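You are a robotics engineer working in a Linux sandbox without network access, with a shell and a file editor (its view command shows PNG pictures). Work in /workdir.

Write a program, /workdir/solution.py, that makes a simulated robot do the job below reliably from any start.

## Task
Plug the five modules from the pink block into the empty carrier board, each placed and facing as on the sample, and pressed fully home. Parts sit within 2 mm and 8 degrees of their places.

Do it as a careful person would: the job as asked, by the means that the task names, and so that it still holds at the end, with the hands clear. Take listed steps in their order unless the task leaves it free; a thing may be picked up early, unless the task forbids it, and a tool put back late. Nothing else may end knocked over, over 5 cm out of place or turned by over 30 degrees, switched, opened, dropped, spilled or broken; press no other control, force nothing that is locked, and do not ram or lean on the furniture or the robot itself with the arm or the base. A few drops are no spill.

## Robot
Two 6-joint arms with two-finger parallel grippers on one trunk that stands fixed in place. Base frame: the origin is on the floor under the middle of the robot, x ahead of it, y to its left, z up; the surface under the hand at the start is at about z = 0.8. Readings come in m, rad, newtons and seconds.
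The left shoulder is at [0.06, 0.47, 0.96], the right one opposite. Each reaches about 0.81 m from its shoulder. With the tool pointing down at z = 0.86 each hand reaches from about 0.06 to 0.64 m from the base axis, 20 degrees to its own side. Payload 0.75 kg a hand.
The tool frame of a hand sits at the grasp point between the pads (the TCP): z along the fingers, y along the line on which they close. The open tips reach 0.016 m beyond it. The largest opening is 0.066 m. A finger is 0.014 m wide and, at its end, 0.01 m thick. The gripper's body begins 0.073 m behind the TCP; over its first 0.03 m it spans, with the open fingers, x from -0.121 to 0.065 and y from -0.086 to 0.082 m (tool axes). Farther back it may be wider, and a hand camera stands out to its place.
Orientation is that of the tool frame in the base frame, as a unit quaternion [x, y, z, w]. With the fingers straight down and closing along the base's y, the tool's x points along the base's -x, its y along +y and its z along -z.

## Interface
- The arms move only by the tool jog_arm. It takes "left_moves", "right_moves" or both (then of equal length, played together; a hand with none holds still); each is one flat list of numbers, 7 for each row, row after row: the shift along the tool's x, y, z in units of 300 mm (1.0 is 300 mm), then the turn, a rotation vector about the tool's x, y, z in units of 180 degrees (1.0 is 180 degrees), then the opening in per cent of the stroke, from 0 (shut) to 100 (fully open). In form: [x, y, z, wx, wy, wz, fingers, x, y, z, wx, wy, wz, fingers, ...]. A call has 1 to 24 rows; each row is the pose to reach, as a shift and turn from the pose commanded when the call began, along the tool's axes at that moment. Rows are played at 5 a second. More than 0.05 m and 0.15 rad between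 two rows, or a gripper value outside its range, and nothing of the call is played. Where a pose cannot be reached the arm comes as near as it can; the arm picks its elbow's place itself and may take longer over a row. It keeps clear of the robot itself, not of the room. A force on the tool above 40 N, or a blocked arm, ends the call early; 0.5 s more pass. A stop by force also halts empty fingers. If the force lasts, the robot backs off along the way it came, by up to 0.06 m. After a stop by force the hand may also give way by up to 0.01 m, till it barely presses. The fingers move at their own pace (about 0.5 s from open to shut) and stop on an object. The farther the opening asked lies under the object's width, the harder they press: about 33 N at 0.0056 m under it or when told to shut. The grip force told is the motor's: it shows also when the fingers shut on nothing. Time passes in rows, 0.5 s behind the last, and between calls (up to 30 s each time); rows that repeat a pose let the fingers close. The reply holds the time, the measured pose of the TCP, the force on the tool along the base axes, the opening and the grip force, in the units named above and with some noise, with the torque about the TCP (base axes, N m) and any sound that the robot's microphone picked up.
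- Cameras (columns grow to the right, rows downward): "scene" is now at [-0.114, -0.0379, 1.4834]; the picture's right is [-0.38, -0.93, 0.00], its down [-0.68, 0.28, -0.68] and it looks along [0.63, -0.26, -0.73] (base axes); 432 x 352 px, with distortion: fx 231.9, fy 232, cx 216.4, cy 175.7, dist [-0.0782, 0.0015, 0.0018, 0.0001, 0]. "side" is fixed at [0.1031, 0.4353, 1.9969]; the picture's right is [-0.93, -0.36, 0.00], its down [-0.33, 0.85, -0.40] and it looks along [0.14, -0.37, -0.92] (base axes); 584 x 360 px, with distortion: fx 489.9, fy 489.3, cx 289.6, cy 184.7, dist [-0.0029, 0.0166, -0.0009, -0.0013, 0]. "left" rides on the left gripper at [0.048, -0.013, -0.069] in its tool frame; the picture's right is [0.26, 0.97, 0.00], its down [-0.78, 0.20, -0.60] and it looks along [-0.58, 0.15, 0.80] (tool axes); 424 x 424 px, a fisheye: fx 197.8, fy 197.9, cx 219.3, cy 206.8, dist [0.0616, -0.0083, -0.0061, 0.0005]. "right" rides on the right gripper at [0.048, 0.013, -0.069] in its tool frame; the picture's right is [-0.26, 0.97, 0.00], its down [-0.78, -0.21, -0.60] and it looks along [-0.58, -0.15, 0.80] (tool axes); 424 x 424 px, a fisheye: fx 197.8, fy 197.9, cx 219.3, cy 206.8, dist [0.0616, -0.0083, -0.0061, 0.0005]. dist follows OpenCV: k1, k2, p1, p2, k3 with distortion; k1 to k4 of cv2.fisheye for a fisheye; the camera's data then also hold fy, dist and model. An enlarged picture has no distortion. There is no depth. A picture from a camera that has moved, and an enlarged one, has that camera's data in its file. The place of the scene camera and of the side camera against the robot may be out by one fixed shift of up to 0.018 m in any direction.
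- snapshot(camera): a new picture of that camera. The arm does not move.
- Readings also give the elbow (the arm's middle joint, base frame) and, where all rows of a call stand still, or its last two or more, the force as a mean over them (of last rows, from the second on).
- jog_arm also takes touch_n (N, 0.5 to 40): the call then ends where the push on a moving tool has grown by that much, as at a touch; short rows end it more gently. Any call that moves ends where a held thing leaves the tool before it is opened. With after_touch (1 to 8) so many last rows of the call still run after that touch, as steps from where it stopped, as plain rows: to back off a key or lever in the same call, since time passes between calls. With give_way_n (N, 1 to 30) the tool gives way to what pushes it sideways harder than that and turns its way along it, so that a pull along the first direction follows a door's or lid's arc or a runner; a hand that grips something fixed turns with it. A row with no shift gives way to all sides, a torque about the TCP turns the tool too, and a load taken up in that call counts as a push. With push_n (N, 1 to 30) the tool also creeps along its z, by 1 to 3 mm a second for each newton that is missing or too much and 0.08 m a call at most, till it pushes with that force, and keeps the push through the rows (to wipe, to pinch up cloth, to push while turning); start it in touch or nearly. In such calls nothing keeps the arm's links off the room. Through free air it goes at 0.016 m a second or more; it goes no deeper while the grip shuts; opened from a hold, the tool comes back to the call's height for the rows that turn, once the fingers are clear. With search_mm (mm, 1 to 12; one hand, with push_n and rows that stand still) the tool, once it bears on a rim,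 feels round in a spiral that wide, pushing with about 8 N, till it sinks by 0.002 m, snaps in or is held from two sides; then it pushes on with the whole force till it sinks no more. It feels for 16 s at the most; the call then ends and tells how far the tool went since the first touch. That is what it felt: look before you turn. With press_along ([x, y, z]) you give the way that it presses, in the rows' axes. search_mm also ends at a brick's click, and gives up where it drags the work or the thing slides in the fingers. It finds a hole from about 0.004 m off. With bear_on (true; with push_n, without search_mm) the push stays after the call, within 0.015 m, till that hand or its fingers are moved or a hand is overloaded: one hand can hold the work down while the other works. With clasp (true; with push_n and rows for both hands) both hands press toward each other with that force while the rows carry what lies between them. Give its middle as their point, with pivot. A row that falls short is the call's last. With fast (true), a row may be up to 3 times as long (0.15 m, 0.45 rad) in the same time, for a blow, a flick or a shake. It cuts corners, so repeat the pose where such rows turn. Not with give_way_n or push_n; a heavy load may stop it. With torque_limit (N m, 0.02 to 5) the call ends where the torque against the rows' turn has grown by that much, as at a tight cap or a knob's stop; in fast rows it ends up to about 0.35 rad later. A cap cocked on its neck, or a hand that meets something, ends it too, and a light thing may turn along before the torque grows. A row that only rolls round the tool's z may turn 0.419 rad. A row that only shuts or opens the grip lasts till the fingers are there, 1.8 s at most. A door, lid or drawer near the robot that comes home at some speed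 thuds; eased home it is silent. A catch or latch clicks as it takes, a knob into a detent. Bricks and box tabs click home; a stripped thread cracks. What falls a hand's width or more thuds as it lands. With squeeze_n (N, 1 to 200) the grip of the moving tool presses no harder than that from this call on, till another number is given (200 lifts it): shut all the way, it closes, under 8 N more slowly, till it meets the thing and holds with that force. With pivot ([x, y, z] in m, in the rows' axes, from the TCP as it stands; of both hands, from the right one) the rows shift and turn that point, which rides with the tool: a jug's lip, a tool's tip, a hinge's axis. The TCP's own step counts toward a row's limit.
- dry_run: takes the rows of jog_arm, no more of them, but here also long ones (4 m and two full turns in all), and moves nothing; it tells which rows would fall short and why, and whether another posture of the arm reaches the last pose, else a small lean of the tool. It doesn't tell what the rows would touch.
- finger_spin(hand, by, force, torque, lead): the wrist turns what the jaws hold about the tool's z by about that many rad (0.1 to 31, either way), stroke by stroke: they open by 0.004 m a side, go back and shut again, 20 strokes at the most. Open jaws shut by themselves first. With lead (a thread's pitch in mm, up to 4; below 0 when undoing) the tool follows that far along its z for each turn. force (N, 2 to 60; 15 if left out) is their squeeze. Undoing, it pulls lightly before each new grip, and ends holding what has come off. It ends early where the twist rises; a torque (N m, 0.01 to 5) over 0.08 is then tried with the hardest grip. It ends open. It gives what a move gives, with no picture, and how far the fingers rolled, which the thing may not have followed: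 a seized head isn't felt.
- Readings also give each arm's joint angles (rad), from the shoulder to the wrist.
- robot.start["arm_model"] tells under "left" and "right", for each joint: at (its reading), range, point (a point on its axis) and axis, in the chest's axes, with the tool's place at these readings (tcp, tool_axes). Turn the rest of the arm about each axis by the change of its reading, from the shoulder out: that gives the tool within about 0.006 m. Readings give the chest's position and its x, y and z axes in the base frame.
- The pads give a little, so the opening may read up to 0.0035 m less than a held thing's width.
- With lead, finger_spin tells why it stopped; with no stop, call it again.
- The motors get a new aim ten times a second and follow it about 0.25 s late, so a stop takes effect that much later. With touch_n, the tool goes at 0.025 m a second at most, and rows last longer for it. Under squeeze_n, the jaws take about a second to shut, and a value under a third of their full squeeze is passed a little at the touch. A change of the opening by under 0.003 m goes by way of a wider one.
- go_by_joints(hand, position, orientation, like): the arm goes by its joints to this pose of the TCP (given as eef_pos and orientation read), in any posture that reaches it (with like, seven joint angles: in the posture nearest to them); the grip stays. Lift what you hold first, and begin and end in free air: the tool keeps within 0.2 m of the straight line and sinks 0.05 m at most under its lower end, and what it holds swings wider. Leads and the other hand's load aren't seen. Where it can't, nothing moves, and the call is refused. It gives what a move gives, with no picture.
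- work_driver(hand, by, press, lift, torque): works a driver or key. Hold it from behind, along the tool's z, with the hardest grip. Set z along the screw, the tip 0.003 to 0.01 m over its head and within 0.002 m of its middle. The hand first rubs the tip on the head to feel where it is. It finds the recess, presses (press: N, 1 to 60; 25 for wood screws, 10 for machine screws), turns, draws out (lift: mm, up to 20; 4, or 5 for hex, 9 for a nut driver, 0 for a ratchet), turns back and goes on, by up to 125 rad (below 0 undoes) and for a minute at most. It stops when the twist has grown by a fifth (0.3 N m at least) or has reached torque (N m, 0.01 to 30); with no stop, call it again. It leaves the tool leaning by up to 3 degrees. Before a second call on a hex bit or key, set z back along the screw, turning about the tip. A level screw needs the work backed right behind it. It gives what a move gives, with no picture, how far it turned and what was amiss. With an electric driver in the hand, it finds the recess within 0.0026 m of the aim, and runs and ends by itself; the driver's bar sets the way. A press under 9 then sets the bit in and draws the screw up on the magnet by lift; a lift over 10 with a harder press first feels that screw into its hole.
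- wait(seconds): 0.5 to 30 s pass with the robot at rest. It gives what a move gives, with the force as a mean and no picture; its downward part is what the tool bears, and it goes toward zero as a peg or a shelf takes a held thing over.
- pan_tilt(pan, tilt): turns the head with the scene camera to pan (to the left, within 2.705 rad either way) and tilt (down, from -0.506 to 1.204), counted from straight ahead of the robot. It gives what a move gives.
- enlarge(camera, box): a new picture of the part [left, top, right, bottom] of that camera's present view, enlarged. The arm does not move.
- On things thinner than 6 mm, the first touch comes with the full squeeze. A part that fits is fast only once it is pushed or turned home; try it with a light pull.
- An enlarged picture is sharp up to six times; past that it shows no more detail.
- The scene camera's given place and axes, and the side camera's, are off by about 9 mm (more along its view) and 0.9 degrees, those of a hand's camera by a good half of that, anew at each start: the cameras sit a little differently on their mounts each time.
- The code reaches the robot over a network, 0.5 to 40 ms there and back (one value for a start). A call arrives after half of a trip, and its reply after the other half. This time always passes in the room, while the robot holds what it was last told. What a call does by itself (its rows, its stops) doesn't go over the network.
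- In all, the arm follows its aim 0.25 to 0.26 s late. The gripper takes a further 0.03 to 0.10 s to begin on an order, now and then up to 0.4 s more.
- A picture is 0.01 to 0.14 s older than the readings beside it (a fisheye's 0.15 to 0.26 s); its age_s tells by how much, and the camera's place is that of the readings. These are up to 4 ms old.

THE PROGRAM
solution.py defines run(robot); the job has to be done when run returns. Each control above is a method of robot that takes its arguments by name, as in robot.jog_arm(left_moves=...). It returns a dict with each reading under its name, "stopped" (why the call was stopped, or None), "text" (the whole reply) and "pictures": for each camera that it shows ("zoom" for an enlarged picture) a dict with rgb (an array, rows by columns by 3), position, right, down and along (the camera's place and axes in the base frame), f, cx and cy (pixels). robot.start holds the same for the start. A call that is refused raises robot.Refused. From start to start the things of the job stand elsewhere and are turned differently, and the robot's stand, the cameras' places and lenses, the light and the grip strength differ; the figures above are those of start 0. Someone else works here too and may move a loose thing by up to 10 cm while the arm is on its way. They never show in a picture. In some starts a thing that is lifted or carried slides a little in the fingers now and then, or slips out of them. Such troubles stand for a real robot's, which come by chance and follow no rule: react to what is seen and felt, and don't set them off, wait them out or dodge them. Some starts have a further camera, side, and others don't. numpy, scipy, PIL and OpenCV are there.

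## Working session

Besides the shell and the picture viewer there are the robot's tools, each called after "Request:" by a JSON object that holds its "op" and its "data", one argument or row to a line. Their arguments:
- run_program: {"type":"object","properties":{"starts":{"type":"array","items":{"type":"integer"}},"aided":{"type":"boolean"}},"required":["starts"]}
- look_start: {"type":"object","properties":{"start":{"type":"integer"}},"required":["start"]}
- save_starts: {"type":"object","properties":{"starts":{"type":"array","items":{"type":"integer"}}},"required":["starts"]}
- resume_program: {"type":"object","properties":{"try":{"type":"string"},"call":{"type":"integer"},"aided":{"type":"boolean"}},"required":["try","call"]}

Start 0 reads:
t: 0.0
left_eef_pos: [0.3491, 0.059, 1.0139]
left_orientation: [0.0, 1.0, 0.006, -0.004]
left_force: [1.2, -1.2, 0.9]
left_ft_torque: [-0.02, 0.05, 0.02]
left_finger_gap: 0.0661
left_grasp_force: 0.1
left_joint angles: [0.958, 0.546, 0.0, 0.929, 0.0, 1.681, 0.956]
left_elbow: [0.179, 0.3003, 1.1862]
right_eef_pos: [0.2938, -0.1986, 1.1117]
right_orientation: [-0.001, 1.0, -0.004, -0.002]
right_force: [-1.3, -0.6, -0.1]
right_ft_torque: [-0.02, -0.05, 0.0]
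right_finger_gap: 0.0661
right_grasp_force: 0.1
right_joint angles: [0.86, 0.017, 0.0, 1.379, -0.002, 1.756, 0.859]
right_elbow: [0.0986, -0.421, 1.259]
chest position: [-0.0, 0.0001, 0.96]
chest axes: [[1.0, -0.0002, 0.0], [0.0002, 1.0, 0.0], [0.0, 0.0, 1.0]]
head pan, tilt: [-0.387, 0.824]
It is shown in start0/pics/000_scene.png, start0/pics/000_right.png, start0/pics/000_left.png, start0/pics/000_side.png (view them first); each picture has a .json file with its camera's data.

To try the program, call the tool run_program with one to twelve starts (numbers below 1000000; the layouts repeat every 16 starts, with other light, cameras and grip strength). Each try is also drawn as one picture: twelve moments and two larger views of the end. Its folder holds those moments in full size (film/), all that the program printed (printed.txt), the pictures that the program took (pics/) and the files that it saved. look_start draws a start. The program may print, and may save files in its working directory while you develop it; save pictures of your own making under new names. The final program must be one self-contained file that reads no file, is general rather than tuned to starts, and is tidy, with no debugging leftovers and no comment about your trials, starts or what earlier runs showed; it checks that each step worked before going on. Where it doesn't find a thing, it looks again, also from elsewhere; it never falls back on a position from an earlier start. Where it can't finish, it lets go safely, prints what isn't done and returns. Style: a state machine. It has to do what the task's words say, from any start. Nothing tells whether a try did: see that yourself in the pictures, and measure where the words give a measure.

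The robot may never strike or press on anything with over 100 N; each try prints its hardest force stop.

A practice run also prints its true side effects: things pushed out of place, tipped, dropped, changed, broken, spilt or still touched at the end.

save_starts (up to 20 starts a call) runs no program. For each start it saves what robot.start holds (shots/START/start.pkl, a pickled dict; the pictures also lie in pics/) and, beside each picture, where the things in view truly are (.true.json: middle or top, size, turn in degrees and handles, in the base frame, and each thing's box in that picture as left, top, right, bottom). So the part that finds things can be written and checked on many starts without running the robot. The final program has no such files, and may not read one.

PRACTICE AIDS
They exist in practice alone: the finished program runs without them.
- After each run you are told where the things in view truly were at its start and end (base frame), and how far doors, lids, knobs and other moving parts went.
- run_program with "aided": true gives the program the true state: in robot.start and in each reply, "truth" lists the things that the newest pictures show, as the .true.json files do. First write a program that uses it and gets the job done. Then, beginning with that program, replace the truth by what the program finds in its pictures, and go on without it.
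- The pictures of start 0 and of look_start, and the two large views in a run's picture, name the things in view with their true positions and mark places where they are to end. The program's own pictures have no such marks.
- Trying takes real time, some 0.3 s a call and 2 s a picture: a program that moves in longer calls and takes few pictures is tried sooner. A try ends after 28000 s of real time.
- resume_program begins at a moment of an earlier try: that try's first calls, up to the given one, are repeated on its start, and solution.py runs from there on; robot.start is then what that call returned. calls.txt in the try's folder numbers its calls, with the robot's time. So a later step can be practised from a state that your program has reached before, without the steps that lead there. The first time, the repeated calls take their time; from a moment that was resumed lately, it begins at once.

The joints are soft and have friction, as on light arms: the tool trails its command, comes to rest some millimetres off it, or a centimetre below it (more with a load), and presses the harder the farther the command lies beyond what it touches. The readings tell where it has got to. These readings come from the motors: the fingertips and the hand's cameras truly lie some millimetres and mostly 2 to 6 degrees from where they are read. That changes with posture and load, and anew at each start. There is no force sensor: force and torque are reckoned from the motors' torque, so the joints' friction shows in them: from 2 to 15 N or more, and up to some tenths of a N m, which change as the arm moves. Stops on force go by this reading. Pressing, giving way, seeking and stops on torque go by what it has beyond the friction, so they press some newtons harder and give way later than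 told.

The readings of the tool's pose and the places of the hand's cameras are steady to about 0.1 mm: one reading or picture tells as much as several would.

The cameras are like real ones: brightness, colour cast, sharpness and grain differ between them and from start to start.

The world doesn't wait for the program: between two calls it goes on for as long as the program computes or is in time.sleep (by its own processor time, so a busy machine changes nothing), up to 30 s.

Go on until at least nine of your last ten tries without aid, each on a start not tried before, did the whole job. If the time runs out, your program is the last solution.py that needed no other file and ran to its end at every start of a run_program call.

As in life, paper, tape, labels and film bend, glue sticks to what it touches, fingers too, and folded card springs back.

```bash
cd /workdir; ls -laR . | head -50; nproc; free -g; python3 -c "import cv2, numpy, scipy; print(cv2.__version__, numpy.__version__, scipy.__version__)"; python3 --version; pip list 2>/dev/null
```

```text
.:
total 16
drwxr-xr-x  4 agent agent 4096 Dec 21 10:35 .
drwxr-xr-x 22 root  root  4096 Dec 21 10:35 ..
drwxr-xr-x  2 agent agent 4096 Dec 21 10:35 pics
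drwxr-xr-x  3 agent agent 4096 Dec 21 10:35 start0

./pics:
total 8
drwxr-xr-x 2 agent agent 4096 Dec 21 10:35 .
drwxr-xr-x 4 agent agent 4096 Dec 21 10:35 ..

./start0:
total 12
drwxr-xr-x 3 agent agent 4096 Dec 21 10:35 .
drwxr-xr-x 4 agent agent 4096 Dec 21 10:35 ..
drwxr-xr-x 2 agent agent 4096 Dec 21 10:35 pics

./start0/pics:
total 1088
drwxr-xr-x 2 agent agent   4096 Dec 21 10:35 .
drwxr-xr-x 3 agent agent   4096 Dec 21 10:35 ..
-rw-r--r-- 1 agent agent    275 Jan  1  1970 000_left.json
-rw-r--r-- 1 agent agent 256904 Jan  1  1970 000_left.png
-rw-r--r-- 1 agent agent    277 Jan  1  1970 000_right.json
-rw-r--r-- 1 agent agent 263885 Jan  1  1970 000_right.png
-rw-r--r-- 1 agent agent    277 Jan  1  1970 000_scene.json
-rw-r--r-- 1 agent agent 222369 Jan  1  1970 000_scene.png
-rw-r--r-- 1 agent agent    279 Jan  1  1970 000_side.json
-rw-r--r-- 1 agent agent 337993 Jan  1  1970 000_side.png
2
               total        used        free      shared  buff/cache   available
Mem:               3           0           3           0           0           3
Swap:              0           0           0
4.12.0 2.3.5 1.16.1
Python 3.13.15
```

View /workdir/start0/pics/000_scene.png

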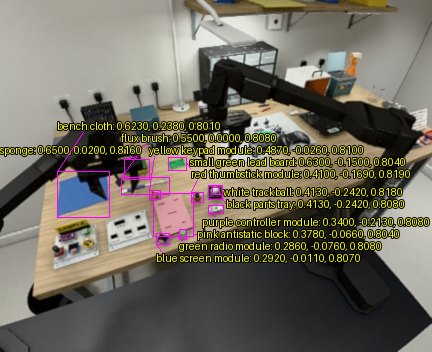

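View /workdir/start0/pics/000_right.png

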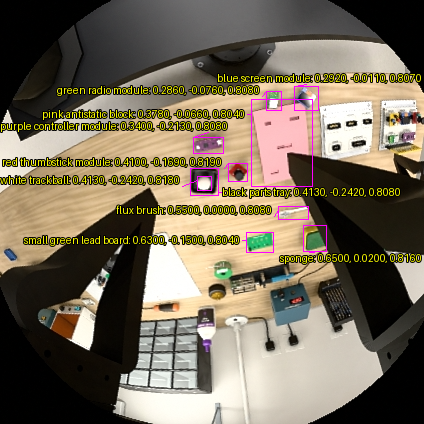

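View /workdir/start0/pics/000_left.png

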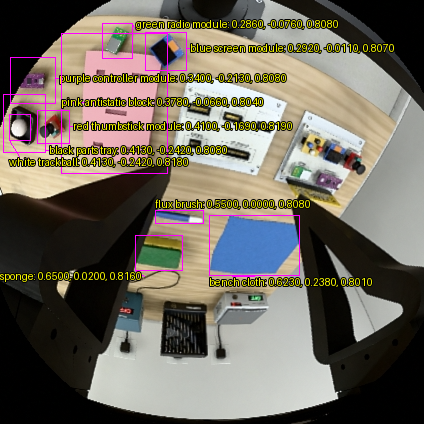

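View /workdir/start0/pics/000_side.png

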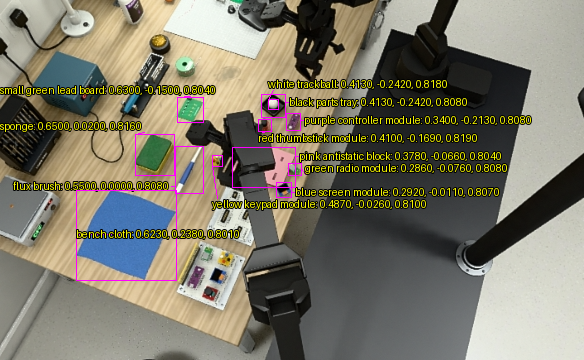

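Request:
{"op": "save_starts", "data": {
  "starts": [0,1,2,3,4,5,6,7,8,9,10,11,12,13,14,15]
}}

```text
shots/0: start.pkl, pics/000_scene.true.json, pics/000_right.true.json, pics/000_left.true.json, pics/000_side.true.json
shots/1: start.pkl, pics/000_scene.true.json, pics/000_right.true.json, pics/000_left.true.json, pics/000_side.true.json
shots/2: start.pkl, pics/000_scene.true.json, pics/000_right.true.json, pics/000_left.true.json, pics/000_side.true.json
shots/3: start.pkl, pics/000_scene.true.json, pics/000_right.true.json, pics/000_left.true.json, pics/000_side.true.json
shots/4: start.pkl, pics/000_scene.true.json, pics/000_right.true.json, pics/000_left.true.json, pics/000_side.true.json
shots/5: start.pkl, pics/000_scene.true.json, pics/000_right.true.json, pics/000_left.true.json, pics/000_side.true.json
shots/6: start.pkl, pics/000_scene.true.json, pics/000_right.true.json, pics/000_left.true.json, pics/000_side.true.json
shots/7: start.pkl, pics/000_scene.true.json, pics/000_right.true.json, pics/000_left.true.json, pics/000_side.true.json
shots/8: start.pkl, pics/000_scene.true.json, pics/000_right.true.json, pics/000_left.true.json, pics/000_side.true.json
shots/9: start.pkl, pics/000_scene.true.json, pics/000_right.true.json, pics/000_left.true.json, pics/000_side.true.json
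shots/10: start.pkl, pics/000_scene.true.json, pics/000_right.true.json, pics/000_left.true.json, pics/000_side.true.json
shots/11: start.pkl, pics/000_scene.true.json, pics/000_right.true.json, pics/000_left.true.json, pics/000_side.true.json
shots/12: start.pkl, pics/000_scene.true.json, pics/000_right.true.json, pics/000_left.true.json, pics/000_side.true.json
shots/13: start.pkl, pics/000_scene.true.json, pics/000_right.true.json, pics/000_left.true.json, pics/000_side.true.json
shots/14: start.pkl, pics/000_scene.true.json, pics/000_right.true.json, pics/000_left.true.json, pics/000_side.true.json
shots/15: start.pkl, pics/000_scene.true.json, pics/000_right.true.json, pics/000_left.true.json, pics/000_side.true.json
```

```bash
cd /workdir; cat start0/pics/*.json; ls -R shots | head -40
```

```text
{"position": [0.3017, 0.0454, 1.0833], "right": [-0.2569, 0.9663, 0.0156], "down": [0.7799, 0.1978, 0.5937], "along": [0.5707, 0.1647, -0.8045], "f": 197.8, "cx": 219.3, "cy": 206.8, "fy": 197.9, "dist": [0.0616, -0.0083, -0.0061, 0.0005], "model": "fisheye", "age_s": 0.205}{"position": [0.2465, -0.1857, 1.1812], "right": [0.2535, 0.9673, -0.0079], "down": [0.7781, -0.199, 0.5957], "along": [0.5746, -0.1571, -0.8031], "f": 197.8, "cx": 219.3, "cy": 206.8, "fy": 197.9, "dist": [0.0616, -0.0083, -0.0061, 0.0005], "model": "fisheye", "age_s": 0.199}{"position": [-0.114, -0.0379, 1.4834], "right": [-0.3782, -0.9257, 0.0], "down": [-0.6791, 0.2774, -0.6796], "along": [0.6291, -0.257, -0.7336], "f": 231.9, "cx": 216.4, "cy": 175.7, "fy": 232.0, "dist": [-0.0782, 0.0015, 0.0018, 0.0001, 0], "model": "radial", "age_s": 0.095}{"position": [0.1031, 0.4353, 1.9969], "right": [-0.9321, -0.3622, 0.0], "down": [-0.3321, 0.8545, -0.3993], "along": [0.1446, -0.3722, -0.9168], "f": 489.9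, "cx": 289.6, "cy": 184.7, "fy": 489.3, "dist": [-0.0029, 0.0166, -0.0009, -0.0013, 0], "model": "radial", "age_s": 0.103}shots:
0
1
10
11
12
13
14
15
2
3
4
5
6
7
8
9

shots/0:
pics
start.pkl

shots/0/pics:
000_left.json
000_left.png
000_left.true.json
000_right.json
000_right.png
000_right.true.json
000_scene.json
000_scene.png
000_scene.true.json
000_side.json
000_side.png
000_side.true.json

shots/1:
pics
start.pkl
```

```bash
cd /workdir; cat shots/0/pics/000_scene.true.json; echo; cat shots/0/pics/000_left.true.json; echo; python3 -c "
import pickle
d=pickle.load(open('shots/0/start.pkl','rb'))
for k,v in d.items():
    if k=='pictures':
        for c,p in v.items(): print(c,{a:(b if a!='rgb' else b.shape) for a,b in p.items()})
    else: print(k,':',v)
"; ls shots/*/pics/*side.png
```

```text
{"time_s": 0.0, "things": [{"name": "purple controller module", "centre": [0.34, -0.213, 0.808], "size": [0.052, 0.022, 0.015], "yaw": -92.0, "tilt": 0, "foot_top_z": [0.8, 0.815], "box": [208, 205, 223, 213]}, {"name": "green radio module", "centre": [0.286, -0.076, 0.808], "size": [0.032, 0.018, 0.015], "yaw": 161.0, "tilt": 0, "foot_top_z": [0.8, 0.815], "box": [179, 229, 186, 239]}, {"name": "red thumbstick module", "centre": [0.41, -0.169, 0.819], "size": [0.028, 0.03, 0.038], "yaw": 124.0, "tilt": 0, "foot_top_z": [0.8, 0.838], "box": [191, 192, 203, 202]}, {"name": "blue screen module", "centre": [0.292, -0.011, 0.807], "size": [0.032, 0.03, 0.015], "yaw": -132.0, "tilt": 0, "foot_top_z": [0.8, 0.815], "box": [156, 233, 169, 244]}, {"name": "yellow keypad module", "centre": [0.487, -0.026, 0.81], "size": [0.03, 0.03, 0.02], "yaw": -149.0, "tilt": 0, "foot_top_z": [0.8, 0.82], "box": [149, 190, 160, 199]}, {"name": "pink antistatic block", "centre": [0.378, -0.066, 0.804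], "size": [0.104, 0.156, 0.009], "yaw": -90.0, "tilt": 0, "foot_top_z": [0.8, 0.809], "box": [153, 193, 193, 236]}, {"name": "flux brush", "centre": [0.55, 0.0, 0.808], "size": [0.19, 0.015, 0.017], "yaw": -90.0, "tilt": 0, "foot_top_z": [0.8, 0.817], "handles": [[0.55, 0.038, 0.804]], "box": [121, 177, 169, 194]}, {"name": "white trackball", "centre": [0.413, -0.242, 0.818], "size": [0.028, 0.028, 0.028], "yaw": -110.0, "tilt": 0, "foot_top_z": [0.804, 0.832], "box": [212, 187, 219, 194]}, {"name": "black parts tray", "centre": [0.413, -0.242, 0.808], "size": [0.054, 0.054, 0.016], "yaw": -110.0, "tilt": 0, "foot_top_z": [0.8, 0.816], "box": [208, 185, 222, 199]}, {"name": "sponge", "centre": [0.65, 0.02, 0.816], "corners": [[0.68, -0.025, 0.803], [0.68, 0.065, 0.803], [0.62, 0.065, 0.803], [0.62, -0.025, 0.829]], "top_z": 0.832, "box": [124, 159, 149, 179]}, {"name": "bench cloth", "centre": [0.623, 0.238, 0.801], "corners": [[0.718, 0.149, 0.801], [0.71, 0.336, 0.801], [0.522, 0.33, 0.801], [0.53, 0.143, 0.801]], "top_z": 0.802, "box": [57, 171, 109, 217]}, {"name": "small green lead board", "centre": [0.63, -0.15, 0.804], "size": [0.07, 0.05, 0.008], "yaw": -90.0, "tilt": 0, "foot_top_z": [0.8, 0.808], "box": [168, 157, 186, 170]}]}
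{"time_s": 0.0, "things": [{"name": "purple controller module", "centre": [0.34, -0.213, 0.808], "size": [0.052, 0.022, 0.015], "yaw": -92.0, "tilt": 0, "foot_top_z": [0.8, 0.815], "box": [10, 57, 55, 103]}, {"name": "green radio module", "centre": [0.286, -0.076, 0.808], "size": [0.032, 0.018, 0.015], "yaw": 161.0, "tilt": 0, "foot_top_z": [0.8, 0.815], "box": [102, 23, 132, 58]}, {"name": "red thumbstick module", "centre": [0.41, -0.169, 0.819], "size": [0.028, 0.03, 0.038], "yaw": 124.0, "tilt": 0, "foot_top_z": [0.8, 0.838], "box": [37, 110, 69, 143]}, {"name": "blue screen module", "centre": [0.292, -0.011, 0.807], "size": [0.032, 0.03, 0.015], "yaw": -132.0, "tilt": 0, "foot_top_z": [0.8, 0.815], "box": [145, 32, 186, 70]}, {"name": "yellow keypad module", "centre": [0.487, -0.026, 0.81], "size": [0.03, 0.03, 0.02], "yaw": -149.0, "tilt": 0, "foot_top_z": [0.8, 0.82]}, {"name": "pink antistatic block", "centre": [0.378, -0.066, 0.804], "size": [0.104, 0.156, 0.009], "yaw": -90.0, "tilt": 0, "foot_top_z": [0.8, 0.809], "box": [61, 33, 167, 173]}, {"name": "flux brush", "centre": [0.55, 0.0, 0.808], "size": [0.19, 0.015, 0.017], "yaw": -90.0, "tilt": 0, "foot_top_z": [0.8, 0.817], "handles": [[0.55, 0.038, 0.804]], "box": [155, 210, 203, 223]}, {"name": "white trackball", "centre": [0.413, -0.242, 0.818], "size": [0.028, 0.028, 0.028], "yaw": -110.0, "tilt": 0, "foot_top_z": [0.804, 0.832], "box": [9, 114, 30, 140]}, {"name": "black parts tray", "centre": [0.413, -0.242, 0.808], "size": [0.054, 0.054, 0.016], "yaw": -110.0, "tilt": 0, "foot_top_z": [0.8, 0.816], "box": [3, 94, 45, 152]}, {"name": "sponge", "centre": [0.65, 0.02, 0.816], "corners": [[0.68, -0.025, 0.803], [0.68, 0.065, 0.803], [0.62, 0.065, 0.803], [0.62, -0.025, 0.829]], "top_z": 0.832, "box": [135,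 235, 182, 270]}, {"name": "bench cloth", "centre": [0.623, 0.238, 0.801], "corners": [[0.718, 0.149, 0.801], [0.71, 0.336, 0.801], [0.522, 0.33, 0.801], [0.53, 0.143, 0.801]], "top_z": 0.802, "box": [209, 215, 299, 275]}, {"name": "small green lead board", "centre": [0.63, -0.15, 0.804], "size": [0.07, 0.05, 0.008], "yaw": -90.0, "tilt": 0, "foot_top_z": [0.8, 0.808]}]}
stopped : None
text : t: 0.0
left_eef_pos: [0.3491, 0.059, 1.0139]
left_orientation: [0.0, 1.0, 0.006, -0.004]
left_force: [1.2, -1.2, 0.9]
left_ft_torque: [-0.02, 0.05, 0.02]
left_finger_gap: 0.0661
left_grasp_force: 0.1
left_joint angles: [0.958, 0.546, 0.0, 0.929, 0.0, 1.681, 0.956]
left_elbow: [0.179, 0.3003, 1.1862]
right_eef_pos: [0.2938, -0.1986, 1.1117]
right_orientation: [-0.001, 1.0, -0.004, -0.002]
right_force: [-1.3, -0.6, -0.1]
right_ft_torque: [-0.02, -0.05, 0.0]
right_finger_gap: 0.0661
right_grasp_force: 0.1
right_joint angles: [0.86, 0.017, 0.0, 1.379, -0.002, 1.756, 0.859]
right_elbow: [0.0986, -0.421, 1.259]
chest position: [-0.0, 0.0001, 0.96]
chest axes: [[1.0, -0.0002, 0.0], [0.0002, 1.0, 0.0], [0.0, 0.0, 1.0]]
head pan, tilt: [-0.387, 0.824]
t : 0.0
left_eef_pos : [0.3491, 0.059, 1.0139]
left_orientation : [0.0, 1.0, 0.006, -0.004]
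left_force : [1.2, -1.2, 0.9]
left_ft_torque : [-0.02, 0.05, 0.02]
left_finger_gap : 0.0661
left_grasp_force : 0.1
left_joint angles : [0.958, 0.546, 0.0, 0.929, 0.0, 1.681, 0.956]
left_elbow : [0.179, 0.3003, 1.1862]
right_eef_pos : [0.2938, -0.1986, 1.1117]
right_orientation : [-0.001, 1.0, -0.004, -0.002]
right_force : [-1.3, -0.6, -0.1]
right_ft_torque : [-0.02, -0.05, 0.0]
right_finger_gap : 0.0661
right_grasp_force : 0.1
right_joint angles : [0.86, 0.017, 0.0, 1.379, -0.002, 1.756, 0.859]
right_elbow : [0.0986, -0.421, 1.259]
chest position : [-0.0, 0.0001, 0.96]
chest axes : [[1.0, -0.0002, 0.0], [0.0002, 1.0, 0.0], [0.0, 0.0, 1.0]]
head pan, tilt : [-0.387, 0.824]
scene {'position': array([-0.114 , -0.0379,  1.4834]), 'right': array([-0.3782, -0.9257,  0.    ]), 'down': array([-0.6791,  0.2774, -0.6796]), 'along': array([ 0.6291, -0.257 , -0.7336]), 'f': 231.9, 'cx': 216.4, 'cy': 175.7, 'fy': 232.0, 'dist': array([-0.0782,  0.0015,  0.0018,  0.0001,  0.    ]), 'model': 'radial', 'age_s': 0.095, 'rgb': (352, 432, 3)}
right {'position': array([ 0.2465, -0.1857,  1.1812]), 'right': array([ 0.2535,  0.9673, -0.0079]), 'down': array([ 0.7781, -0.199 ,  0.5957]), 'along': array([ 0.5746, -0.1571, -0.8031]), 'f': 197.8, 'cx': 219.3, 'cy': 206.8, 'fy': 197.9, 'dist': array([ 0.0616, -0.0083, -0.0061,  0.0005]), 'model': 'fisheye', 'age_s': 0.199, 'rgb': (424, 424, 3)}
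left {'position': array([0.3017, 0.0454, 1.0833]), 'right': array([-0.2569,  0.9663,  0.0156]), 'down': array([0.7799, 0.1978, 0.5937]), 'along': array([ 0.5707,  0.1647, -0.8045]), 'f': 197.8, 'cx': 219.3, 'cy': 206.8, 'fy': 197.9, 'dist': array([ 0.0616, -0.0083, -0.0061,  0.0005]), 'model': 'fisheye', 'age_s': 0.205, 'rgb': (424, 424, 3)}
side {'position': array([0.1031, 0.4353, 1.9969]), 'right': array([-0.9321, -0.3622,  0.    ]), 'down': array([-0.3321,  0.8545, -0.3993]), 'along': array([ 0.1446, -0.3722, -0.9168]), 'f': 489.9, 'cx': 289.6, 'cy': 184.7, 'fy': 489.3, 'dist': array([-0.0029,  0.0166, -0.0009, -0.0013,  0.    ]), 'model': 'radial', 'age_s': 0.103, 'rgb': (360, 584, 3)}
arm_model : {'left': {'at': [0.95731, 0.54681, 0.0, 0.92921, 0.00017, 1.68145, 0.95592], 'range': [[-3.05433, 3.05433], [-1.81514, 1.22173], [0.0, 0.0], [0.03491, 3.10669], [-3.05433, 3.05433], [-1.8326, 2.19911], [-3.05433, 3.05433]], 'point': [[0.06, 0.47, -0.0481], [0.06, 0.47, 0.0], [0.06, 0.47, 0.0], [0.1791, 0.3008, 0.2253], [0.2937, 0.138, 0.2442], [0.351, 0.0566, 0.2537], [0.35, 0.058, 0.1489]], 'axis': [[0.0, 0.0, -1.0], [0.8177, 0.5756, 0.0], [0.0, 0.0, 0.0], [0.8177, 0.5756, 0.0], [-0.5731, 0.814, -0.0946], [0.8177, 0.5756, -0.0001], [0.0092, -0.0129, 0.9999]], 'slides': [False, False, False, False, False, False, False], 'tcp': [0.3492, 0.0592, 0.0539], 'tool_axes': [[-1.0, 0.0006, 0.0085], [0.0007, 0.9999, 0.0129], [-0.0084, 0.0129, -0.9999]]}, 'right': {'at': [0.86132, 0.01693, 0.0, 1.37846, -0.00175, 1.75598, 0.85888], 'range': [[-3.05433, 3.05433], [-1.81514, 1.22173], [0.0, 0.0], [0.03491, 3.10669], [-3.05433, 3.05433], [-1.8326, 2.19911], [-3.05433, 3.05433]], 'point': [[0.06, -0.47, -0.048], [0.06, -0.47, 0.0], [0.06, -0.47, 0.0], [0.1021, -0.421, 0.299], [0.2304, -0.2716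, 0.3339], [0.2945, -0.1969, 0.3513], [0.294, -0.1978, 0.2466]], 'axis': [[0.0, 0.0, 1.0], [-0.7587, 0.6515, 0.0], [0.0, 0.0, 0.0], [-0.7587, 0.6515, 0.0], [0.6415, 0.747, 0.1746], [-0.7585, 0.6517, -0.0017], [-0.0049, -0.0084, -1.0]], 'slides': [False, False, False, False, False, False, False], 'tcp': [0.2936, -0.1986, 0.1516], 'tool_axes': [[-1.0, -0.0012, 0.0042], [-0.0013, 1.0, -0.0084], [-0.0041, -0.0084, -1.0]]}}
shots/0/pics/000_side.png
shots/1/pics/000_side.png
shots/10/pics/000_side.png
shots/11/pics/000_side.png
shots/12/pics/000_side.png
shots/13/pics/000_side.png
shots/14/pics/000_side.png
shots/15/pics/000_side.png
shots/2/pics/000_side.png
shots/3/pics/000_side.png
shots/4/pics/000_side.png
shots/5/pics/000_side.png
shots/6/pics/000_side.png
shots/7/pics/000_side.png
shots/8/pics/000_side.png
shots/9/pics/000_side.png
```

```bash
cd /workdir; mkdir -p v; python3 -c "
from PIL import Image
for c in ['left','right','scene','side']:
    im=Image.open(f'shots/0/pics/000_{c}.png'); im.resize((im.width*3,im.height*3),Image.LANCZOS).save(f'v/s0_{c}.png')
"
```

```text
(no output)
```

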